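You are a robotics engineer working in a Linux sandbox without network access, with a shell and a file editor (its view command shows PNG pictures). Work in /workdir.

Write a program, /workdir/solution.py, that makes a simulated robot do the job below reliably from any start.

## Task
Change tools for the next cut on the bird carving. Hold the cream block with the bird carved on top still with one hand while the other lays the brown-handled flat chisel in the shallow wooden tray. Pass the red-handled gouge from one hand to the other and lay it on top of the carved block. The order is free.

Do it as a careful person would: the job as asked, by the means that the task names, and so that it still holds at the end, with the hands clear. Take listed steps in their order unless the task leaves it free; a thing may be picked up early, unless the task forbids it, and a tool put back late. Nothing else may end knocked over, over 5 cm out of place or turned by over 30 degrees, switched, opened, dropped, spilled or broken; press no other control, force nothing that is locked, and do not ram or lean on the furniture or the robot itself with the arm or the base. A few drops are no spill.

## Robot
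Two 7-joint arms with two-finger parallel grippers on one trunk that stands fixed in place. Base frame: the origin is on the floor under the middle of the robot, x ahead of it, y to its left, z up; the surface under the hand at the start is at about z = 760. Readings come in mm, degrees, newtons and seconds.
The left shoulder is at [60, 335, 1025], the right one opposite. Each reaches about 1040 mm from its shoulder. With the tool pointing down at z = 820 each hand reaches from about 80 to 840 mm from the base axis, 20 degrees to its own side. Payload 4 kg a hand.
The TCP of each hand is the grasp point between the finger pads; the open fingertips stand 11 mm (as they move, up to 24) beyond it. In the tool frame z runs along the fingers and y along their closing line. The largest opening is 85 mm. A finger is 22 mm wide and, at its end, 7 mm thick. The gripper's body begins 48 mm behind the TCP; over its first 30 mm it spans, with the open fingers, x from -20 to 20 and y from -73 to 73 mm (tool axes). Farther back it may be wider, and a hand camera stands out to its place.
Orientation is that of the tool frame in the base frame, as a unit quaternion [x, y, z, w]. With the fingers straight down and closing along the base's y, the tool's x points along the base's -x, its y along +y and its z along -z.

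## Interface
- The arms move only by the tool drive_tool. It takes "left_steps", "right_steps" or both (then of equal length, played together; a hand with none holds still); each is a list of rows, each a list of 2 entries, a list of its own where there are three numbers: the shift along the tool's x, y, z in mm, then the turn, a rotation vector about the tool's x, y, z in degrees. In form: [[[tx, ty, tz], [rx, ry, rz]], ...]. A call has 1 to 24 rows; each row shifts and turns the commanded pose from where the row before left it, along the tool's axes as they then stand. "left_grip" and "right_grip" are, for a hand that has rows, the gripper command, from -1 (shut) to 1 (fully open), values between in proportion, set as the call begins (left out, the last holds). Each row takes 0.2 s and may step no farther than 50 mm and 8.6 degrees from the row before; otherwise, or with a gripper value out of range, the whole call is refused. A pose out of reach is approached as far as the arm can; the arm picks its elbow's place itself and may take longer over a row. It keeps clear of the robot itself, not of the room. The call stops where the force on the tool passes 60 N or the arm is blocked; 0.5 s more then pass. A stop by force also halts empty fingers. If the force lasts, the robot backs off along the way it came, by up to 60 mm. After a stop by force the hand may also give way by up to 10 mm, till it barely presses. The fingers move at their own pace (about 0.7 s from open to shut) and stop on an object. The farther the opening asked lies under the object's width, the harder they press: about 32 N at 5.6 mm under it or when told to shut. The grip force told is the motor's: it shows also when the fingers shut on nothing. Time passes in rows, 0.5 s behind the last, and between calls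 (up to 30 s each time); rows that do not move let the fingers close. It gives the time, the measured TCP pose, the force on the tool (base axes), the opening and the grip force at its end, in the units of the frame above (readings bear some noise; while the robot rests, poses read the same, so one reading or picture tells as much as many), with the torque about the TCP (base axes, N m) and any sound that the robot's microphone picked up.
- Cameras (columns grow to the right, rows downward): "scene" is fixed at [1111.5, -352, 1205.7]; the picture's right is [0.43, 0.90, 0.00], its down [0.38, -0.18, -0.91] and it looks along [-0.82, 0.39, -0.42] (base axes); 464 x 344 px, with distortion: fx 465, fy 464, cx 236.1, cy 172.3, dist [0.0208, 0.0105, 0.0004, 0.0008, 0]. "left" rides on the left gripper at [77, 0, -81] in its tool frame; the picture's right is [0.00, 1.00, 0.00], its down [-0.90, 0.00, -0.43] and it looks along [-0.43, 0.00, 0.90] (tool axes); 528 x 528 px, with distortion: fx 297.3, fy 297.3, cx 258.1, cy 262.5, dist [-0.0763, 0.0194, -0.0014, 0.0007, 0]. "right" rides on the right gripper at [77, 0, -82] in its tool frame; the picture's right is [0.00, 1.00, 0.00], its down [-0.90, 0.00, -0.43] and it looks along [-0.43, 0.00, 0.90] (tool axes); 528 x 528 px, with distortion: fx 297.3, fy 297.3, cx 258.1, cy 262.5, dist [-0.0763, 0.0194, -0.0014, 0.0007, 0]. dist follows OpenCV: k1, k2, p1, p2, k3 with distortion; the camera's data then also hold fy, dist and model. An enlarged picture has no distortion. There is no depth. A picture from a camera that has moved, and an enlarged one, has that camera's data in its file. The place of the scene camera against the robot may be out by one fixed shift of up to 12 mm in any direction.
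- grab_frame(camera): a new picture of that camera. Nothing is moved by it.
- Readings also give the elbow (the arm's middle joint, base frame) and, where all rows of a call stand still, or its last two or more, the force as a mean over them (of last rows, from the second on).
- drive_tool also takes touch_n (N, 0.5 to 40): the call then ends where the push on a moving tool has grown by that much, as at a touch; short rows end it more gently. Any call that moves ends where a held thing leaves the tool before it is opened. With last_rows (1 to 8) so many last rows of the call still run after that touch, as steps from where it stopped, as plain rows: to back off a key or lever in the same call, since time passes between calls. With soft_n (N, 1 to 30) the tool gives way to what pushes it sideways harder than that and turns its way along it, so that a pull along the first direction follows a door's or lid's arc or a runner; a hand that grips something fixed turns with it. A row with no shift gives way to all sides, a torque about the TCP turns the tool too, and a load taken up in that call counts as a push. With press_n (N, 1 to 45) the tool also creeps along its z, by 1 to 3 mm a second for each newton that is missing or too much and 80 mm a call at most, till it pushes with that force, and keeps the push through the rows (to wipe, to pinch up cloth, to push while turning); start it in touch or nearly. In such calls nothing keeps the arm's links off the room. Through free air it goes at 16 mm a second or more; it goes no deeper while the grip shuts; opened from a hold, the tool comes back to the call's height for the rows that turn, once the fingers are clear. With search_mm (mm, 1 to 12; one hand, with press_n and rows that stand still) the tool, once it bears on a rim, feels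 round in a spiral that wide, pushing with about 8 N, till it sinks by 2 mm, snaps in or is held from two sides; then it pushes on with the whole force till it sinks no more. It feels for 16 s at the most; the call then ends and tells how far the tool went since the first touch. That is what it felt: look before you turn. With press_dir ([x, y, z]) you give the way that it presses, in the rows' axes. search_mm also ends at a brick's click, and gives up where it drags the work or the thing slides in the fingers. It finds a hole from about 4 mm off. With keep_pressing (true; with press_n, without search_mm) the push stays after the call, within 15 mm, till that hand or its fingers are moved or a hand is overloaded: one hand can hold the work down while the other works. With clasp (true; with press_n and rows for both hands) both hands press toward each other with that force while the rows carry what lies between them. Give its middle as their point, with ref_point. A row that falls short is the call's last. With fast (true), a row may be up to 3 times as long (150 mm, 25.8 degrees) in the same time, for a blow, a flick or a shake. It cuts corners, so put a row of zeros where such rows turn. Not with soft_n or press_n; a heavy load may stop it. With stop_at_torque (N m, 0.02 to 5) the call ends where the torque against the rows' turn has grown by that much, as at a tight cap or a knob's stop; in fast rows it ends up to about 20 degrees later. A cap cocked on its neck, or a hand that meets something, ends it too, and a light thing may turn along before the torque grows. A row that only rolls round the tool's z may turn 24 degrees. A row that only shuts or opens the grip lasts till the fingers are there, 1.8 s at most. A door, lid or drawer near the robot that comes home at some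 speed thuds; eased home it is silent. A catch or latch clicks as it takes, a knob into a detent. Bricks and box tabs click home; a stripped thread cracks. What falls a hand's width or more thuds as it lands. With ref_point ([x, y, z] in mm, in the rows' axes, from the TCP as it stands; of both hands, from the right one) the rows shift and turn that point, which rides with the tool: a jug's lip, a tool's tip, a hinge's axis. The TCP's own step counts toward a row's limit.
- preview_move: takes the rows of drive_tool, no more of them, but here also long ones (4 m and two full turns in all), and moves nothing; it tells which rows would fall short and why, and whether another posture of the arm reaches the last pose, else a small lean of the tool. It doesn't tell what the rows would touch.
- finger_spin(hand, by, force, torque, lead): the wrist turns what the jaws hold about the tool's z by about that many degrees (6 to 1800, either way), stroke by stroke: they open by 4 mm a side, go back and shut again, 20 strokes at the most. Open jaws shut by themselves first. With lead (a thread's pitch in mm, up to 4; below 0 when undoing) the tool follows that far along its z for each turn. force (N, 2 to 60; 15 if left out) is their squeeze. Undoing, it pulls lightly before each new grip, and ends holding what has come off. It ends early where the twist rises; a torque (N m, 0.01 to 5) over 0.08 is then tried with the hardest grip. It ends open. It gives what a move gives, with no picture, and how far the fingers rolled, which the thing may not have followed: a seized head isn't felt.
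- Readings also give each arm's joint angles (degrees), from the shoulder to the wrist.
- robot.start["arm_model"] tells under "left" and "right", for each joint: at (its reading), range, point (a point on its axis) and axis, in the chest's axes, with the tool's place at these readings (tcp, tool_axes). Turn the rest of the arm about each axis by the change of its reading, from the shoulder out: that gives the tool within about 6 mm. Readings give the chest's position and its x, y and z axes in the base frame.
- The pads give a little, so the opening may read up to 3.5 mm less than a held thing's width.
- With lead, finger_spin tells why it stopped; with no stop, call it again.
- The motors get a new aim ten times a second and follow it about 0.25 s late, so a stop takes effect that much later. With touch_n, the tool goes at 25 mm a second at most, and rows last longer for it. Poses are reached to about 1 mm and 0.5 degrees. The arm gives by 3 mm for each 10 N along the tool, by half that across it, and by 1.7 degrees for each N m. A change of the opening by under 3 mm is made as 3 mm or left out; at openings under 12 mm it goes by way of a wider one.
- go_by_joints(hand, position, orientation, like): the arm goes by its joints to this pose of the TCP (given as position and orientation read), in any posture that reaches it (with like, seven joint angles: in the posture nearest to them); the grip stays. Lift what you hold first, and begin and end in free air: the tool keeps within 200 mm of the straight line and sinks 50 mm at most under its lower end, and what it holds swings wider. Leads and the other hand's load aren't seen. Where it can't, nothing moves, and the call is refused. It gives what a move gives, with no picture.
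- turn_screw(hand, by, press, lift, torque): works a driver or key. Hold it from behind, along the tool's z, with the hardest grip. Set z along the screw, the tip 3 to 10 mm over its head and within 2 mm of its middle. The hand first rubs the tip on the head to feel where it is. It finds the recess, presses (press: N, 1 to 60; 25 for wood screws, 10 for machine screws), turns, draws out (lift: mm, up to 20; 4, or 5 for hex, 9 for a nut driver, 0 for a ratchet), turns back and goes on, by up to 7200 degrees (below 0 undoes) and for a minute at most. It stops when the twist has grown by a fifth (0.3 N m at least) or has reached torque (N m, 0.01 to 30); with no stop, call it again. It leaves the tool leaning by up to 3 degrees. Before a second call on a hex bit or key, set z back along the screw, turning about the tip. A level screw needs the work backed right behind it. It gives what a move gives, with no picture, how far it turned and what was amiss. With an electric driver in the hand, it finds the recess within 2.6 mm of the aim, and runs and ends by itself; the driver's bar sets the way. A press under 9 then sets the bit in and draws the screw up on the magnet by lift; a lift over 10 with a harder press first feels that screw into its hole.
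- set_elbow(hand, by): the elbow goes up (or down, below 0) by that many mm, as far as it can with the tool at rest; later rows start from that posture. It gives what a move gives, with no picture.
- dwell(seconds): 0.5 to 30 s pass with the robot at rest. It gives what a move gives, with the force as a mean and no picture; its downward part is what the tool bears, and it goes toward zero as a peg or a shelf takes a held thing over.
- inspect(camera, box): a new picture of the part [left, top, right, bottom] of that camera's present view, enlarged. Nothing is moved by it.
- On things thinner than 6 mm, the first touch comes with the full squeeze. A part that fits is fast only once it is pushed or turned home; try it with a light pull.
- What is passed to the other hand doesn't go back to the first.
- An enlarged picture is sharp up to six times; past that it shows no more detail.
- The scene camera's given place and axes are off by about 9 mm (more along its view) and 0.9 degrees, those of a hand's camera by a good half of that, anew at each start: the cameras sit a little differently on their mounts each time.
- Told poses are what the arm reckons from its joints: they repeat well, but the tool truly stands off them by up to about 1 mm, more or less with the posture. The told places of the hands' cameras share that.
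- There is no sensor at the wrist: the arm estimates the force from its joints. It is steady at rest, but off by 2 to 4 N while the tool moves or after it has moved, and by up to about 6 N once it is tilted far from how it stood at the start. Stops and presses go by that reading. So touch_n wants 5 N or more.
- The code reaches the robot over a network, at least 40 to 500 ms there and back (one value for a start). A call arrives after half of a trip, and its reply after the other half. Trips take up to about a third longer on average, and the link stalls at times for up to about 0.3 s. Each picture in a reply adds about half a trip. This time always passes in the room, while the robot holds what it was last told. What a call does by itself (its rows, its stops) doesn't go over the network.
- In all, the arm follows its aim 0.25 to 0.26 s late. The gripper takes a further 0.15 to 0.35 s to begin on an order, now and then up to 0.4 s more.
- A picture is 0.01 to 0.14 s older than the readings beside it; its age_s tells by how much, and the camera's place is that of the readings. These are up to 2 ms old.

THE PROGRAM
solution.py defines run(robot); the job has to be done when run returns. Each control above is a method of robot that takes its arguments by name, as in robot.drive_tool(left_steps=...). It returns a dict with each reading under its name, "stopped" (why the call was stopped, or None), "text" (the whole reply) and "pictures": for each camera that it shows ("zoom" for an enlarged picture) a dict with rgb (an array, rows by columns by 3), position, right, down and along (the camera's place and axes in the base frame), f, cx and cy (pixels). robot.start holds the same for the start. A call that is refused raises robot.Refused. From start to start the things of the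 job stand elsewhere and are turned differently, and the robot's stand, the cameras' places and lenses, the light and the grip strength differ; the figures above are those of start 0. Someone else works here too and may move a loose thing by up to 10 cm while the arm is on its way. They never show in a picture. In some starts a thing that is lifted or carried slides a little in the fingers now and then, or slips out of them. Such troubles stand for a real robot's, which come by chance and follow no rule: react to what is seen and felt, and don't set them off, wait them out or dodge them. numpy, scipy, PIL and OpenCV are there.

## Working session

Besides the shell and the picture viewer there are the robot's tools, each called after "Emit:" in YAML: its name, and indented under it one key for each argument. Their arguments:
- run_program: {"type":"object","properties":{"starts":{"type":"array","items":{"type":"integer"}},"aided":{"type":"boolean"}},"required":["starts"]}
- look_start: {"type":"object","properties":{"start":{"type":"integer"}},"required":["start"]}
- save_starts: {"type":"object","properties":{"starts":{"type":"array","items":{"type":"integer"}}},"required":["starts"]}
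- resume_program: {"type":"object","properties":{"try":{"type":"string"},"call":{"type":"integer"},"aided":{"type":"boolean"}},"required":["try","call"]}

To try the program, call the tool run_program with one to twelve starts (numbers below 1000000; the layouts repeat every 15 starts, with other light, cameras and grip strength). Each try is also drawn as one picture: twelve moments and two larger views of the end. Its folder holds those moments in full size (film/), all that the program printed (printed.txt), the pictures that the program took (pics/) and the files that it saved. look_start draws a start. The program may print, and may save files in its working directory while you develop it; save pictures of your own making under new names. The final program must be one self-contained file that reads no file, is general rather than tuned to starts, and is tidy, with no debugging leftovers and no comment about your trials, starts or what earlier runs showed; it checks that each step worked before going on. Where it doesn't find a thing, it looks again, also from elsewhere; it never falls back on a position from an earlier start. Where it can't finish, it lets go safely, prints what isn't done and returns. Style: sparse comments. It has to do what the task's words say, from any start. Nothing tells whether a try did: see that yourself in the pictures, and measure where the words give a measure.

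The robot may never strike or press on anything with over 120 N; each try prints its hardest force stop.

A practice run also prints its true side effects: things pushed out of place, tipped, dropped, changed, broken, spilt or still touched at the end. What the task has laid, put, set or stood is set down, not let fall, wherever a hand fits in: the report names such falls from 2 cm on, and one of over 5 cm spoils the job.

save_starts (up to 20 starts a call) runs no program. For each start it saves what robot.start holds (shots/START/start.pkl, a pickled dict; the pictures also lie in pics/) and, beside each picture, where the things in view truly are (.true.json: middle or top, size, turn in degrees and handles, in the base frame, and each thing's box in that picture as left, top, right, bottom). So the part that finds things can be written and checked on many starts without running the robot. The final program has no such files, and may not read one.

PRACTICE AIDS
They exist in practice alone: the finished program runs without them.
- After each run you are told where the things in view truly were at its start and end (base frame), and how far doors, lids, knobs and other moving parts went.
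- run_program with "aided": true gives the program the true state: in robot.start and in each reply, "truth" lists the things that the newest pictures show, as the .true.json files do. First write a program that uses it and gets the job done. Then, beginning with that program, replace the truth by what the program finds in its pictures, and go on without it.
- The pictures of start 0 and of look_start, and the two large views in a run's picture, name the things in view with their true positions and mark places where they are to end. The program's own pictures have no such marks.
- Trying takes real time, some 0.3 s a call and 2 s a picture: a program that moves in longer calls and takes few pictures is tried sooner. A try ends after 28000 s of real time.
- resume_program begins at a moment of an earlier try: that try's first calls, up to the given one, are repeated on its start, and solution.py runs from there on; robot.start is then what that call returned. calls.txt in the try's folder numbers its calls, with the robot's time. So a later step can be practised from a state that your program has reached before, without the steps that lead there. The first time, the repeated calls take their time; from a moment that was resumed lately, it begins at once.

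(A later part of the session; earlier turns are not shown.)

```bash
cd /workdir && wc -l dev/*.py && cat dev/p0_head.py dev/p1_plan.py
```

```text
   34 dev/data.py
   73 dev/k.py
   37 dev/kin0.py
   28 dev/meas.py
  130 dev/p0_head.py
  328 dev/p1_plan.py
   42 dev/p2_aided.py
  137 dev/p3_rig.py
  245 dev/p4_job.py
   17 dev/t0.py
    7 dev/t1.py
   17 dev/t10.py
   16 dev/t11.py
    8 dev/t2.py
   17 dev/t3.py
   16 dev/t4.py
   27 dev/t5.py
   18 dev/t6.py
   12 dev/t7.py
   16 dev/t8.py
   29 dev/t9.py
   23 dev/t_plan.py
    8 dev/tile.py
   88 dev/v1_view.py
   60 dev/v2_cal.py
  183 dev/v3_find.py
   99 dev/v4_scene.py
 1715 total
"""Lay the chisel in the tray while the block is held, then pass the gouge and lay it on the block.

Lengths are in mm, angles in degrees unless a name says otherwise.
A place is (x, y, z, yaw, pitch); a tool's yaw and pitch point from its butt to its blade.
A hand pose is (x, y, z, heading, lean): heading is the side that its camera is on,
and lean tips the hand over toward that side.
A grip is (offset along the tool, heading less the tool's yaw, lean against the tool, depth beyond the TCP).
"""
import itertools
from collections import namedtuple
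from contextlib import suppress

import cv2
import numpy as np
from scipy.optimize import least_squares
from scipy.spatial.transform import Rotation

HANDS = ("left", "right")
OTHER = {"left": "right", "right": "left"}
SIDE = {"left": 1, "right": -1}
UP = np.array([0.0, 0.0, 1.0])

TABLE = 760.0
BLOCK_SIDE, BLOCK_FACE, BLOCK_TOP = 90.0, TABLE + 58, TABLE + 62
TRAY_SIZE, TRAY_INSIDE = (185.0, 150.0), (170.0, 134.0)
TRAY_FLOOR, TRAY_RIM = TABLE + 5, TABLE + 22
TOOL_END, HANDLE_END, HANDLE_RADIUS = 74.5, 33.5, 10.5
BLADE_WIDTH = {"chisel": 12.0, "gouge": 7.0, "wide gouge": 14.0}
BALANCE, BUTT_GRIP, NECK_GRIP = -12.0, -55.0, 9.0
ON_BENCH, IN_TRAY, ON_BLOCK = (z + HANDLE_RADIUS for z in (TABLE, TRAY_FLOOR, BLOCK_TOP))

FINGER_TIP = 24.0
OPENING, LEAST_OPENING = 48.0, 27.0
CARRY = TABLE + 55
TRAVEL = TABLE + 175
REST = np.array([430, 390, TABLE + 290, 180, 0])
HOLD_FORCE = 14.0
ATTEMPTS = 10


class Trouble(Exception):
    """A step did not work out; the scene has to be looked at afresh."""


def wrap(angle):
    return (np.asarray(angle) + 180.0) % 360.0 - 180.0


def direction(yaw):
    a = np.radians(yaw)
    return np.stack([np.cos(a), np.sin(a), np.zeros_like(a)], -1)


def unit(vectors):
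    return vectors / np.linalg.norm(vectors, axis=-1, keepdims=True)


def turn(rotvec):
    rotvec = np.asarray(rotvec, float)
    return Rotation.from_rotvec(rotvec.reshape(-1, 3)).as_matrix().reshape(rotvec.shape + (3,))


def rotvec_of(matrix):
    return Rotation.from_matrix(matrix.reshape(-1, 3, 3)).as_rotvec().reshape(matrix.shape[:-1])


def axes_of(pose):
    ahead, lean = direction(pose[..., 3]), np.radians(pose[..., 4:5])
    x = ahead * np.cos(lean) - UP * np.sin(lean)
    z = -ahead * np.sin(lean) - UP * np.cos(lean)
    return np.stack([x, np.cross(z, x), z], -1)


def mirrored(pose, hand):
    """A pose given for the left hand, as it is for this hand."""
    return np.array(pose, float) * [1, SIDE[hand], 1, SIDE[hand], 1]


def at_height(pose, z):
    pose = np.array(pose, float)
    pose[..., 2] = z
    return pose


def raised(pose, distance):
    return at_height(pose, pose[2] + distance)


def backed_off(pose, distance):
    pose = np.array(pose, float)
    pose[..., :3] -= distance * axes_of(pose)[..., 2]
    return pose


def make_grip(offset, flip, lean):
    """The deepest grip whose fingertips still clear what the tool lies on."""
    a = np.radians(abs(lean))
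    return np.array([offset, flip, lean, FINGER_TIP - (HANDLE_RADIUS - 1.5 - 10 * np.sin(a)) / np.cos(a)])


def tool_axis(place):
    pitch = np.radians(place[..., 4:5])
    return direction(place[..., 3]) * np.cos(pitch) + UP * np.sin(pitch)


def pose_for(place, grip):
    lean = grip[2] - place[4] * np.cos(np.radians(grip[1]))
    return backed_off([*(place[:3] + grip[0] * tool_axis(place)), place[3] + grip[1], lean], grip[3])


def place_for(pose, grip):
    place = np.r_[backed_off(pose, -grip[3])[:3], pose[3] - grip[1], (grip[2] - pose[4]) * np.cos(np.radians(grip[1]))]
    place[:3] -= grip[0] * tool_axis(place)
    return place


def grip_for(pose, place, flip):
    axes = axes_of(pose)
    axis, middle = tool_axis(place) @ axes, (place[:3] - pose[:3]) @ axes
    offset = -middle[0] / axis[0]
    return np.array([offset, flip, pose[4] + place[4] * np.cos(np.radians(flip)), middle[2] + offset * axis[2]])


def level_axes(yaw):
    return np.array([direction(yaw), direction(yaw + 90), UP])


def seen_from(place, points):
    """Points in the axes of a place."""
    return (points - place[:3]) @ level_axes(place[3]).T


# ---------------------------------------------------------------- arms and planning

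HAND_BALLS = np.array([
    [0, 18, 6, 18], [0, -18, 6, 18], [0, 35, -30, 24], [0, -35, -30, 24], [0, 48, -65, 26], [0, -48, -65, 26],
    [0, 0, -70, 40], [0, 0, -120, 45], [-42, 0, -100, 28], [80, 0, -90, 28], [58, 28, -165, 30],
    [58, -28, -165, 30], [0, 0, -180, 42], [0, 0, -240, 45]], float)
FOREARM, UPPER_ARM = np.linspace(0, 0.8, 5), np.linspace(0, 1, 7)
RADII = np.r_[HAND_BALLS[:, 3], np.full(len(FOREARM), 55.0), np.full(len(UPPER_ARM), 62.0)]
FINGERS, HAND = 4, 12
TRUNK = np.array([[0, 0, z, 45] for z in range(780, 1400, 60)]
                 + [[60, y, z, 55] for y in (-332, 332) for z in range(780, 1000, 60)], float)
SWIVELS = (-20.0, -50.0, -80.0, -110.0)

Route = namedtuple("Route", "grip poses joints balls score")


def gap(a, a_radii, b, b_radii):
    """Least clearance between two sets of balls, over any leading axes."""
    square = (a ** 2).sum(-1)[..., :, None] + (b ** 2).sum(-1)[..., None, :] - 2 * a @ np.swapaxes(b, -1, -2)
    return (np.sqrt(np.maximum(square, 0)) - a_radii[:, None] - b_radii).min((-1, -2))


def block_gap(points, radii, block):
    outside = np.abs(seen_from(at_height(block, TABLE), points)) - [BLOCK_SIDE / 2, BLOCK_SIDE / 2, BLOCK_TOP - TABLE]
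    return (np.linalg.norm(np.maximum(outside, 0), axis=-1) - radii).min(-1)


class Arm:
    """Kinematics of one arm for many postures at once; joint angles are in radians."""

    def __init__(self, start, hand):
        model = start["arm_model"][hand]
        chest, origin = np.array(start["chest axes"]).T, np.array(start["chest position"])
        self.zero, self.limits = np.radians(model["at"]), np.radians(model["range"])
        self.points = np.array(model["point"]) @ chest.T + origin
        self.axes = np.array(model["axis"]) @ chest.T
        self.axes /= np.linalg.norm(self.axes, axis=1, keepdims=True)
        self.tcp, self.tool_axes = chest @ model["tcp"] + origin, chest @ np.array(model["tool_axes"]).T
        self.rest = self.postures(mirrored(REST, hand)[None], [-50.0])[0]

    def forward(self, q):
        rot, shift, points, axes = np.eye(3), np.zeros(q.shape[:-1] + (3,)), [], []
        for i in range(7):
            points.append(rot @ self.points[i] + shift)
            rot = rot @ turn((q[..., i:i + 1] - self.zero[i]) * self.axes[i])
            axes.append(rot @ self.axes[i])
            shift = points[-1] - rot @ self.points[i]
        return rot @ self.tcp + shift, rot @ self.tool_axes, np.stack(points, -2), np.stack(axes, -2)

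    def approach(self, q, pose, rounds, free=np.ones(7)):
        """Least joint motion toward the poses, which is how the arm follows rows."""
        goal = axes_of(pose)
        for _ in range(rounds):
            tcp, rot, points, axes = self.forward(q)
            jac = np.concatenate([np.cross(axes, tcp[:, None] - points) / 1000, axes], 2) * free[:, None]
            error = np.concatenate([(pose[:, :3] - tcp) / 1000, rotvec_of(goal @ rot.transpose(0, 2, 1))], 1)
            step = (jac @ np.linalg.solve(jac.transpose(0, 2, 1) @ jac + 1e-4 * np.eye(6), error[..., None]))[..., 0]
            q = q + step / np.maximum(1, np.abs(step).max(1, keepdims=True) / 0.4)
        return q, np.linalg.norm(error, axis=1)

    def postures(self, poses, swivels):
        """Joint angles for the poses with the third joint at the given swivels; NaN where there are none."""
        q = np.radians(np.tile([0.0, 50, 0, 80, 40, 70, 0], (len(poses), 1)))
        q[:, 2] = np.radians(swivels)
        rot = self.forward(q)[1]
        spin = rot.transpose(0, 2, 1) @ axes_of(poses)
        q[:, 6] = np.arctan2(spin[:, 1, 0], spin[:, 0, 0]) * np.sign(self.axes[6] @ self.tool_axes[:, 2])
        q, error = self.approach(q, poses, 25, np.array([1.0, 1, 0, 1, 1, 1, 1]))
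        q = np.radians(wrap(np.degrees(q)))
        q[(error > 1e-3) | (q[:, 1] < 0) | (q[:, 5] < 0)] = np.nan
        return q

    def follow(self, q, poses, steps):
        """Joint angles and poses along straight legs, each cut into its number of steps."""
        joints, passed, worst = [q], [poses[:, 0]], np.zeros(len(q))
        for leg, count in enumerate(steps):
            for k in range(1, count + 1):
                passed.append(poses[:, leg] + (poses[:, leg + 1] - poses[:, leg]) * k / count)
                q, error = self.approach(q, passed[-1], 3)
                joints.append(q)
                worst = np.maximum(worst, error)
        return np.stack(joints, 1), np.stack(passed, 1), worst < 0.01

    def slack(self, q):
        """Degrees to the nearest joint limit, stretched elbow or straight wrist."""
        ends = np.minimum(q - self.limits[:, 0], self.limits[:, 1] - q).min(-1)
        return np.degrees(np.minimum(ends, np.minimum(q[..., 3] - 0.25, q[..., 5] - 0.1)))

    def balls(self, q):
        tcp, rot, points, _ = self.forward(q)
        shoulder, elbow, wrist = (points[..., i:i + 1, :] for i in (1, 3, 5))
        return np.concatenate([tcp[..., None, :] + HAND_BALLS[:, :3] @ np.swapaxes(rot, -1, -2),
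                               wrist + FOREARM[:, None] * (elbow - wrist),
                               elbow + UPPER_ARM[:, None] * (shoulder - elbow)], -2)

    def room(self, balls):
        """Clearance to the trunk, and of the links to what stands on the bench."""
        outer = slice(0, -len(UPPER_ARM))
        return np.minimum(gap(balls[..., outer, :], RADII[outer], TRUNK[:, :3], TRUNK[:, 3]),
                          (balls[..., HAND + 2:, 2] - RADII[HAND + 2:]).min(-1) - TABLE - 110)


def merit(slack, clearance):
    """Below 0 a move is unsafe; above it, more room counts up to a point."""
    worst = np.minimum((slack - 4) / 20, (clearance - 12) / 50)
    return np.where(worst > 0, np.minimum(worst, 1.0) + 0.1 * np.minimum(worst, 2.0), worst)


def rate_routes(arm, options, swivels, steps, block, loaded):
    """Simulates (grip, poses) options, each begun at its swivel, and keeps the safe ones, best first.

    loaded is the range of steps in which the tool in the hand has to clear the block.
    """
    if not options:
        return []
    starts = arm.postures(np.array([poses[0] for _, poses in options]), swivels)
    valid = np.flatnonzero(~np.isnan(starts[:, 0]))
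    if not len(valid):
        return []
    grips, poses = (np.array([options[i][k] for i in valid]) for k in (0, 1))
    joints, passed, reached = arm.follow(starts[valid], poses, steps)
    balls = arm.balls(joints)
    clearance = np.minimum(arm.room(balls), 2 * block_gap(balls[..., FINGERS:, :], RADII[FINGERS:], block) + 12).min(1)
    carried = passed[:, loaded]
    held = carried[..., :3] + grips[:, None, 3:4] * axes_of(carried)[..., 2]
    along = np.linspace(-65, 65, 6) - grips[:, None, :1]
    tool = held[..., None, :] + along[..., None] * direction(carried[..., 3] - grips[:, None, 1])[..., None, :]
    clearance = np.minimum(clearance, 3 * block_gap(tool, 12.0, block).min(1, initial=100))
    scores = merit(arm.slack(joints).min(1), clearance)
    effort = (np.abs(np.diff(poses[..., 3])).sum(1) / 1500 + np.linalg.norm(np.diff(poses[..., :3], axis=1), axis=2).sum(1) / 4000
              + np.abs(grips[:, 2]) / 150)
    routes = [Route(grips[i], poses[i], joints[i], balls[i], scores[i] - effort[i])
              for i in np.flatnonzero(reached & (scores > 0))]
    return sorted(routes, key=lambda route: -route.score)


def clear_of(routes, arm, first_step=0):
    """The routes that keep away from an arm at rest."""
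    obstacle = arm.balls(arm.rest)
    return [route for route in routes if gap(route.balls[first_step:], RADII, obstacle, RADII).min() > 25]


def turned_from(heading, pose):
    """The pose with its heading reached from the given one the short way and, if not too far, the long way."""
    short = float(wrap(pose[3] - heading))
    ways = [short] + ([short - np.copysign(360, short)] if abs(short) > 60 else [])
    return [np.r_[pose[:3], heading + way, pose[4]] for way in ways]


def carry_routes(arm, block, pick, grips, goals, height):
    """Routes that bring a tool to one of the goals with its axis at the given height on the way.

    The poses are: over the pick, grasp, lifted, half way, over the goal, goal, clear of the goal.
    """
    options, swivels = [], []
    for grip in grips:
        grasp = pose_for(pick, grip)
        level = pose_for(np.array([0, 0, height, 0, 0]), grip)[2]
        lifted = at_height(grasp, max(level, grasp[2] + 35))
        for goal in goals:
            for end in turned_from(grasp[3], pose_for(goal, grip)):
                over = at_height(end, level)
                middle = (lifted + over) / 2
                away = (middle[:2] - block[:2]) / max(np.linalg.norm(middle[:2] - block[:2]), 1.0)
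                for detour, swivel in itertools.product((0, 90) if height < BLOCK_TOP else (0,), SWIVELS):
                    via = middle + np.r_[detour * away, 0, 0, 0]
                    options.append((grip, [at_height(grasp, TRAVEL), grasp, lifted, via, over, end, at_height(end, TRAVEL)]))
                    swivels.append(swivel)
    return rate_routes(arm, options, swivels, (2, 1, 6, 6, 1, 2), block, slice(4, 15))


def hold_pose(block, heading, lean):
    return backed_off([*block[:2], BLOCK_TOP + 11 * np.sin(np.radians(abs(lean))), heading, lean], FINGER_TIP - 2)


def hold_routes(arm, block):
    """Routes from above down onto the block, for a hand that leans away from its camera."""
    options, swivels = [], []
    for heading, lean, swivel in itertools.product(range(0, 360, 20), (-12, -25, -38), SWIVELS):
        pose = hold_pose(block, heading, lean)
        options.append((np.array([0, 0, lean, 0.0]), [at_height(pose, TRAVEL + 20), pose]))
        swivels.append(swivel)
    return rate_routes(arm, options, swivels, (2,), block, slice(0, 0))


def best_pair(holds, carries, first_step=0):
    """The hold and the carry that go best together, as (score, hold, carry)."""
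    carries, best = carries[:150], (-np.inf, None, None)
    moving = np.array([route.balls[first_step:] for route in carries])
    scores = np.array([route.score for route in carries])
    for hold in holds[:120] if carries else ():
        safety = merit(90.0, gap(moving, RADII, hold.balls[-1], RADII).min(1))
        total = np.where(safety > 0, 2 * safety + scores + hold.score, -np.inf)
        if total.max() > best[0]:
            best = (total.max(), hold, carries[np.argmax(total)])
    return best


def plan_chisel(arms, place, grips):
    """The best (holder, holder's route, carrier's route, whether the hold has to wait for the carrier), or None."""
    block, goals = place["block"], tray_goals(place)
    holds = {hand: hold_routes(arms[hand], block) for hand in HANDS}
    for height in (CARRY, ON_BLOCK + 25):
        carries = {hand: carry_routes(arms[hand], block, place["chisel"], grips, goals, height) for hand in HANDS}
        for late in (False, True):
            pairs = {hand: best_pair(holds[hand], clear_of(carries[OTHER[hand]], arms[hand]), 15) if late else
                     best_pair(clear_of(holds[hand], arms[OTHER[hand]]), carries[OTHER[hand]]) for hand in HANDS}
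            holder = max(HANDS, key=lambda hand: pairs[hand][0])
            if pairs[holder][1]:
                return holder, *pairs[holder][1:], late
    return None


def tool_ends(place):
    return place[:3] + np.array([[-TOOL_END], [TOOL_END]]) * tool_axis(place)


def tray_goals(place):
    """Places lengthwise in the tray, in the middle of the widest free lane."""
    tray, half = place["tray"], TRAY_INSIDE[1] / 2
    low, high = -half, half
    if "wide gouge" in place:
        taken = seen_from(tray, tool_ends(place["wide gouge"]))[:, 1]
        low, high = (taken.max() + HANDLE_RADIUS, half) if taken.mean() < 0 else (-half, taken.min() - HANDLE_RADIUS)
    point = tray[:2] + (low + high) / 2 * direction(tray[3] + 90)[:2]
    return [np.array([*point, IN_TRAY, tray[3] + flip, 0]) for flip in (0, 180)]


def block_goal(block, yaw):
    """The place on the block that has the tool's balance point over its middle."""
    return np.array([*(block[:2] - BALANCE * direction(yaw)[:2]), ON_BLOCK, yaw, 0])


def block_goals(block):
    return [block_goal(block, block[3] + yaw) for yaw in range(0, 360, 45)]


def neighbours(place, name):
    """Points on the outlines of the other things, as rows of x, y, top and the room that a finger needs beside them."""
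    tool = (2 * TOOL_END, 2 * HANDLE_RADIUS)
    shapes = [("block", (BLOCK_SIDE, BLOCK_SIDE), BLOCK_TOP, 28), ("tray", TRAY_SIZE, TRAY_RIM, 9), ("tray", TRAY_INSIDE, TRAY_RIM, 9)]
    shapes += [(other, tool, place[other][2] + HANDLE_RADIUS, 9) for other in BLADE_WIDTH if other != name and other in place]
    line, one = np.linspace(-1, 1, 60), np.ones(60)
    square = np.c_[np.r_[line, line, one, -one], np.r_[one, -one, line, line]]
    return np.vstack([np.c_[place[other][:2] + (square * size / 2) @ level_axes(place[other][3])[:2, :2], np.tile([top, need], (240, 1))]
                      for other, size, top, need in shapes])


def side_room(place, name, offset):
    """How far the jaws can open to the right and to the left of a tool's axis at a grip."""
    tool, points = place[name], neighbours(place, name)
    along, across, height = seen_from(tool, points[:, :3]).T
    near = (np.abs(along - offset) < 10 + points[:, 3]) & (height > offset * np.sin(np.radians(tool[4])) - HANDLE_RADIUS + 3)
    return [np.min((np.abs(across) - points[:, 3])[near & (side * across >= 0)], initial=99) for side in (-1, 1)]


def opening_for(place, name, offset):
    return min(OPENING, 2 * min(side_room(place, name, offset)) - 3)


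def single_grips(place, name):
    """Grips at the offset that has most room for the fingers, near the balance point if it can be."""
    offset = max((BALANCE, -33.0, NECK_GRIP, BUTT_GRIP), key=lambda offset: min(opening_for(place, name, offset), 40))
    if opening_for(place, name, offset) < LEAST_OPENING:
        return []
    return [make_grip(offset, flip, lean) for flip in (0, 180) for lean in (0, -12, 12, -24, 24)]


def pass_grips(place):
    """Pairs of grips for giver and taker on the two ends of the handle, leaning apart with the cameras outside."""
    ends = [(NECK_GRIP, 0), (BUTT_GRIP, 180)]
    room = [opening_for(place, "gouge", offset) for offset, _ in ends]
    usable = [i for i in (0, 1) if room[i] >= max(LEAST_OPENING, min(max(room), 36))]
    return [(make_grip(*ends[i], give), make_grip(*ends[1 - i], take)) for give, take in ((18, 24), (8, 34), (30, 12)) for i in usable]


def meeting_places(place):
    """Places for the pass, low over the bench, the ones with most free bench under them first."""
    spots = [np.array([x, y, CARRY]) for x in range(430, 631, 50) for y in range(-200, 201, 50)]

    def freedom(spot):
        clear = min(np.linalg.norm(spot[:2] - place[name][:2]) - 120 for name in ("block", "tray"))
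        return min(clear, 110) - abs(spot[1]) / 4 - abs(spot[0] - 480) / 5

    chosen = []
    for spot in sorted(spots, key=freedom, reverse=True):
        if len(chosen) < 3 and all(np.linalg.norm(spot - c) > 90 for c in chosen):
            chosen.append(spot)
    return [np.r_[spot, yaw, 0] for spot in chosen for yaw in range(0, 360, 30)]


def take_routes(arm, block, meetings, grip):
    """Routes that come in along the fingers, take the tool at a meeting place and lay it on the block."""
    options, swivels = [], []
    level = pose_for(np.array([0, 0, ON_BLOCK + 35, 0, 0]), grip)[2]
    for meeting, goal in itertools.product(meetings, block_goals(block)):
        grasp = pose_for(meeting, grip)
        for end, swivel in itertools.product(turned_from(grasp[3], pose_for(goal, grip)), SWIVELS[:3]):
            options.append((grip, [backed_off(grasp, 115), grasp, at_height(grasp, level),
                                   at_height(end, level), end, at_height(end, TRAVEL)]))
            swivels.append(swivel)
    return rate_routes(arm, options, swivels, (2, 1, 10, 1, 1), block, slice(2, 3))


def plan_pass(arms, place, grips):
    """The best (giver, giver's route, taker's route), or None."""
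    def reaching(routes, index, meeting):
        return [r for r in routes if np.linalg.norm(r.poses[index, :3] - pose_for(meeting, r.grip)[:3]) < 1][:5]

    gouge, block, meetings = place["gouge"], place["block"], meeting_places(place)
    best, best_score = None, -np.inf
    givers = HANDS if gouge[1] > block[1] else HANDS[::-1]
    for height, giver, (give_grip, take_grip) in itertools.product((CARRY, ON_BLOCK + 25), givers, grips):
        if best_score > (1.6 if height == CARRY else -np.inf):
            break
        taker = OTHER[giver]
        gives = clear_of(carry_routes(arms[giver], block, gouge, [give_grip], meetings, height), arms[taker])
        usable = [meeting for meeting in meetings if reaching(gives, 5, meeting)]
        takes = clear_of(take_routes(arms[taker], block, usable, take_grip), arms[giver])
        for meeting in usable:
            for give, take in itertools.product(reaching(gives, 5, meeting), reaching(takes, 1, meeting)):
                safety = merit(90.0, min(gap(give.balls[16, HAND:], RADII[HAND:], take.balls[:3], RADII).min(),
                                         gap(give.balls[16], RADII, take.balls[:3, HAND:], RADII[HAND:]).min()))
                if safety > 0 and safety + give.score + take.score > best_score:
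                    best, best_score = (giver, give, take), safety + give.score + take.score
    return best
```

```bash
cd /workdir && cat dev/p3_rig.py dev/v1_view.py dev/v2_cal.py
```

```text
# ---------------------------------------------------------------- moving

STILL = [[0.0, 0.0, 0.0], [0.0, 0.0, 0.0]]


class Rig:
    """The robot with its latest readings."""

    def __init__(self, robot):
        self.robot, self.now = robot, robot.start
        self.arms = {hand: Arm(robot.start, hand) for hand in HANDS}

    def frame(self, hand):
        return np.array(self.now[hand + "_position"], float), Rotation.from_quat(self.now[hand + "_orientation"]).as_matrix()

    def pose(self, hand):
        position, rot = self.frame(hand)
        return np.r_[position, np.degrees([np.arctan2(rot[0, 1], -rot[1, 1]), np.arctan2(-rot[2, 0], -rot[2, 2])])]

    def joints(self, hand):
        return np.radians(self.now[hand + "_joint angles"])

    def width(self, hand):
        return self.now[hand + "_width"]

    def bearing(self, hand):
        return self.now[hand + "_wrist_force"][2]

    def holds_tool(self, hand):
        return 15 < self.width(hand) < 27 and self.now[hand + "_finger_force"] > 8

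    def call(self, control, **arguments):
        try:
            self.now = getattr(self.robot, control)(**arguments)
        except self.robot.Refused as refusal:
            raise Trouble(f"{control} was refused: {refusal}")
        return self.now["stopped"]

    def rows(self, hand, poses, step, least=1):
        """Rows through the poses; the first heading is reached the short way, the others as given."""
        position, rot = self.frame(hand)
        poses = np.array(poses, float).reshape(-1, 5)
        here = self.pose(hand)
        here[3] = poses[0, 3] - wrap(poses[0, 3] - here[3])
        rows = []
        for start, end in zip([here, *poses], poses):
            change = end - start
            count = max(least, int(np.ceil(max(np.linalg.norm(change[:3]) / step, np.linalg.norm(change[3:]) / 7))))
            for k in range(1, count + 1):
                pose = start + change * k / count
                axes = axes_of(pose)
                rows.append([(rot.T @ (pose[:3] - position)).tolist(), np.degrees(rotvec_of(rot.T @ axes)).tolist()])
                position, rot = pose[:3], axes
        return rows

    def play(self, rows, **options):
        """Plays rows for one or both hands and tells why they stopped, if they did."""
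        count = max(map(len, rows.values()))
        for first in range(0, count, 24):
            part = {hand + "_steps": (own + [STILL] * count)[first:min(first + 24, count)] for hand, own in rows.items()}
            stopped = self.call("drive_tool", **part, **options)
            if stopped:
                return stopped
        return None

    def move(self, hand, poses, step=40.0):
        stopped = self.play({hand: self.rows(hand, poses, step)})
        goal = np.array(poses, float).reshape(-1, 5)[-1]
        if stopped or np.linalg.norm(self.pose(hand)[:3] - goal[:3]) > 6:
            raise Trouble(f"the {hand} hand did not get there: {stopped or 'out of reach'}")

    def feel(self, hand, pose, step=4.0, force=6.0):
        """Moves slowly to the pose; true if something was touched on the way."""
        return bool(self.play({hand: self.rows(hand, pose, step)}, touch_n=force))

    def open(self, hand, width):
        self.play({hand: [STILL]}, **{hand + "_grip": 2 * width / 85 - 1})

    def press_down(self, hand, force, rows=(STILL,) * 8):
        down = (self.frame(hand)[1].T @ -UP).tolist()
        self.play({hand: list(rows)}, press_n=force, press_dir=down, keep_pressing=True)

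    def ease_off(self, hand):
        """Ends a push, in which the commanded pose lies under the measured one."""
        self.play({hand: self.rows(hand, raised(self.pose(hand), 30), 10)})

    def rise(self, hand, z=TRAVEL):
        if self.pose(hand)[2] < z - 3:
            self.move(hand, at_height(self.pose(hand), z))

    def swing_clearance(self, hand, starts, ends):
        """Clearance along straight joint moves, to the other arm, the trunk and things on the bench."""
        arm, other = self.arms[hand], OTHER[hand]
        balls = arm.balls(starts[:, None] + np.linspace(0, 1, 16)[:, None] * (ends - starts)[:, None])
        obstacle = self.arms[other].balls(self.joints(other))
        low = (balls[..., :HAND, 2] - RADII[:HAND]).min(-1) - BLOCK_TOP - 25
        return np.minimum(np.minimum(gap(balls, RADII, obstacle, RADII), arm.room(balls)), low).min(1)

    def swing(self, hand, joints):
        """Goes to a posture by the joints, by way of another one where the straight move is tight."""
        arm, here = self.arms[hand], self.joints(hand)
        stops, direct = [joints], self.swing_clearance(hand, here[None], joints[None])[0]
        if direct < 35:
            grid = np.array(list(itertools.product((330, 450, 570), SIDE[hand] * np.array([50, 200, 350, 500]),
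                                                   (TRAVEL + 20, TRAVEL + 120), range(0, 360, 45), [0], SWIVELS[:3])), float)
            vias = arm.postures(grid[:, :5], grid[:, 5])
            vias = vias[arm.slack(vias) > 8]
            clear = np.minimum(self.swing_clearance(hand, np.tile(here, (len(vias), 1)), vias),
                               self.swing_clearance(hand, vias, np.tile(joints, (len(vias), 1))))
            effort = np.abs(vias - here).max(1) + np.abs(vias - joints).max(1)
            best = np.argmax(np.minimum(clear, 40) - 2 * effort)
            if clear[best] > direct + 5:
                stops, direct = [vias[best], joints], clear[best]
        if direct < 0:
            raise Trouble(f"no clear way for the {hand} arm")
        for q in stops:
            tcp, rot, _, _ = arm.forward(q)
            if self.call("go_by_joints", hand=hand, position=tcp.tolist(), like=np.degrees(q).tolist(),
                         orientation=Rotation.from_matrix(rot).as_quat().tolist()):
                raise Trouble(f"the {hand} arm was stopped: {self.now['stopped']}")

    def park(self, hand):
        self.rise(hand)
        if np.abs(self.arms[hand].rest - self.joints(hand)).max() > 0.15:
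            self.swing(hand, self.arms[hand].rest)

    def park_both(self):
        """Parks the outer hand first, or the other one if that is in its way."""
        first, second = sorted(HANDS, key=lambda hand: -SIDE[hand] * self.pose(hand)[1])
        try:
            self.park(first)
        except Trouble:
            self.park(second)
            second = first
        self.park(second)


# ---------------------------------------------------------------- pictures

TONES = np.float32([[1 / 3, 1, 0], [1 / 3, -1, 1], [1 / 3, 0, -1]])


def box(xs, ys, zs):
    return np.array(list(itertools.product(xs, ys, zs)), float)


def plane(xs, ys, z):
    return np.stack(np.broadcast_arrays(xs[:, None], ys[None, :], z), -1)


class View:
    """A picture from a hand's camera, with the robot's own parts masked out.

    Its tones are lightness, redness and yellowness, on a log scale and relative to the bench.
    """

    def __init__(self, rig, hand, picture):
        self.hand, self.picture = hand, picture
        self.raw = cv2.GaussianBlur(np.log(np.float32(picture["rgb"]) + 8) @ TONES, (0, 0), 0.7)
        self.level = np.median(self.raw[:len(self.raw) // 2], (0, 1))
        half = rig.width(hand) / 2
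        tip = FINGER_TIP + 3 - 13 * (half / 42.5) ** 2.5
        parts = [box((-22, 22), (-75, 75), (-70, -42))]
        for side in (-1, 1):
            parts.append(np.r_[box((-14, 14), (side * (half - 1), side * (half + 11)), (-25, tip)),
                               box((-20, 20), (side * (half - 3), side * (half + 38)), (-48, -22))])
        position, rot = rig.frame(hand)
        self.gripper = [position + corners @ rot.T for corners in parts]
        self.other_arm = rig.arms[OTHER[hand]].balls(rig.joints(OTHER[hand]))

    def placed(self, mount):
        """Place and axes of the camera, given the shift and the turn (in milliradians) of its mount."""
        told = np.array([self.picture[key] for key in ("right", "down", "along")], float).T
        return self.picture["position"] + told @ mount[:3], told @ turn(mount[3:] / 1000)

    def adjust(self, mount, usual_level):
        self.eye, self.axes = self.placed(mount)
        leeway = np.float32([0.2, 0.05, 0.05])
        self.tones = self.raw - np.clip(self.level, usual_level - leeway, usual_level + leeway)
        self.clear = np.ones(self.raw.shape[:2], np.uint8)
        for corners in self.gripper:
            self.hide(corners)
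        for pixel, depth, radius in zip(self.pixels(self.other_arm), (self.other_arm - self.eye) @ self.axes[:, 2], RADII):
            if depth > radius:
                cv2.circle(self.clear, tuple(map(int, pixel)), int(self.picture["f"] * radius / depth), 0, -1)

    def hide(self, corners):
        cv2.fillConvexPoly(self.clear, cv2.convexHull(np.int32(self.pixels(corners))), 0)

    def pixels(self, points):
        lens = self.picture
        k1, k2, p1, p2 = np.float32(lens.get("dist", np.zeros(4))[:4])
        local = (np.float32(points) - np.float32(self.eye)) @ np.float32(self.axes)
        depth = np.maximum(local[..., 2], np.hypot(local[..., 0], local[..., 1]) / 3 + 1e-3)
        x, y = local[..., 0] / depth, local[..., 1] / depth
        r2 = x * x + y * y
        radial = 1 + k1 * r2 + k2 * r2 * r2
        u = lens["cx"] + lens["f"] * (x * radial + 2 * p1 * x * y + p2 * (r2 + 2 * x * x))
        v = lens["cy"] + lens.get("fy", lens["f"]) * (y * radial + p1 * (r2 + 2 * y * y) + 2 * p2 * x * y)
        return np.float32(np.stack([u, v], -1))

    def sample(self, points):
        """Tones at a grid of points, and whether each is in sight."""
        pixels = self.pixels(points).reshape(len(points), -1, 2)
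        tones = cv2.remap(self.tones, pixels, None, cv2.INTER_LINEAR, borderMode=cv2.BORDER_REPLICATE)
        seen = cv2.remap(self.clear, pixels, None, cv2.INTER_NEAREST)
        return tones.reshape(points.shape), seen.reshape(points.shape[:-1]) > 0

    def weight(self, points):
        """How well points are seen: best from close by and from straight above."""
        rays = self.eye - points
        distance = np.linalg.norm(rays, axis=-1)
        return (rays[..., 2] / distance) ** 4 * (300 / distance) ** 2


def top_view(views, grid):
    """Tones on a level grid, blended from all views, and where there are any."""
    total, weights = 0.0, 0.0
    for view in views:
        tones, seen = view.sample(grid)
        weight = view.weight(grid) * seen * cv2.blur(np.float32(seen), (15, 15)) ** 4
        total, weights = total + tones * weight[..., None], weights + weight
    return np.float32(total / np.maximum(weights, 1e-9)[..., None]), weights > 1e-4


def grain_matches(views):
    """Patches of the bench's grain seen in two views, as (view, view, ray, ray, weights)."""
    spacing, size, reach = 1.5, 20, 13
    grid = plane(np.arange(240, 860, spacing), np.arange(-600, 600, spacing), TABLE)
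    maps = []
    for view in views:
        values, seen = view.sample(grid)
        grey = values[..., 0]
        seen &= np.linalg.norm(grid[..., :2] - view.eye[:2], axis=-1) < 1.2 * (view.eye[2] - TABLE)
        plain = seen & (np.abs(grey) < 0.55)
        whole = cv2.erode(plain.astype(np.uint8), np.ones((2 * size + 5, 2 * size + 5), np.uint8))
        maps.append((np.clip(grey - cv2.GaussianBlur(grey, (0, 0), 4), -0.1, 0.1), whole))
    margin, matches = size + reach, []
    for a, b in itertools.combinations(range(len(views)), 2):
        common = (maps[a][1] & maps[b][1])[margin:-margin:24, margin:-margin:24]
        for i, j in np.argwhere(common) * 24 + margin:
            fit = cv2.matchTemplate(maps[b][0][i - margin:i + margin + 1, j - margin:j + margin + 1],
                                    maps[a][0][i - size:i + size + 1, j - size:j + size + 1], cv2.TM_CCOEFF_NORMED)
            m, n = np.unravel_index(np.argmax(fit), fit.shape)
            if fit[m, n] < 0.55 or min(m, n) == 0 or max(m, n) == 2 * reach:
                continue
            p = fit[m - 1:m + 2, n - 1:n + 2]
            mixed = (p[0, 2] + p[2, 0] - p[0, 0] - p[2, 2]) / 4
            bend = np.array([[2 * p[1, 1] - p[0, 1] - p[2, 1], mixed], [mixed, 2 * p[1, 1] - p[1, 0] - p[1, 2]]])
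            if np.linalg.eigvalsh(bend)[0] < 0.005:
                continue
            peak = np.array([m, n]) - reach + np.linalg.solve(bend, [p[2, 1] - p[0, 1], p[1, 2] - p[1, 0]]) / 2
            rays = [(point - view.eye) @ view.axes
                    for point, view in ((grid[i, j], views[a]), (grid[i, j] + np.r_[peak * spacing, 0], views[b]))]
            matches.append((a, b, *rays, np.linalg.cholesky(bend / np.trace(bend)).T))
    return matches


def calibrate(views, levels):
    """The errors of the two camera mounts that make all views of the bench agree; the views are adjusted to them."""
    mounts = {hand: np.zeros(6) for hand in HANDS}
    for view in views:
        view.adjust(mounts[view.hand], levels[view.hand])
    matches = grain_matches(views)
    if len(matches) < 30:
        return mounts
    first, second, first_rays, second_rays, weights = (np.array(column) for column in zip(*matches))

    def misfit(errors):
        eyes, axes = map(np.array, zip(*(view.placed(errors.reshape(2, 6)[HANDS.index(view.hand)]) for view in views)))
        spots = []
        for index, rays in ((first, first_rays), (second, second_rays)):
            way = (axes[index] @ rays[..., None])[..., 0]
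            spots.append(eyes[index, :2] + way[:, :2] * (TABLE - eyes[index, 2:]) / way[:, 2:])
        return np.r_[(weights @ (spots[0] - spots[1])[..., None]).ravel(), errors / np.tile([4, 4, 4, 6, 6, 6], 2)]

    errors = np.zeros(12)
    for scale in (4.0, 1.0):
        errors = least_squares(misfit, errors, loss="cauchy", f_scale=scale).x
    mounts = dict(zip(HANDS, errors.reshape(2, 6)))
    for view in views:
        view.adjust(mounts[view.hand], levels[view.hand])
    return mounts
```

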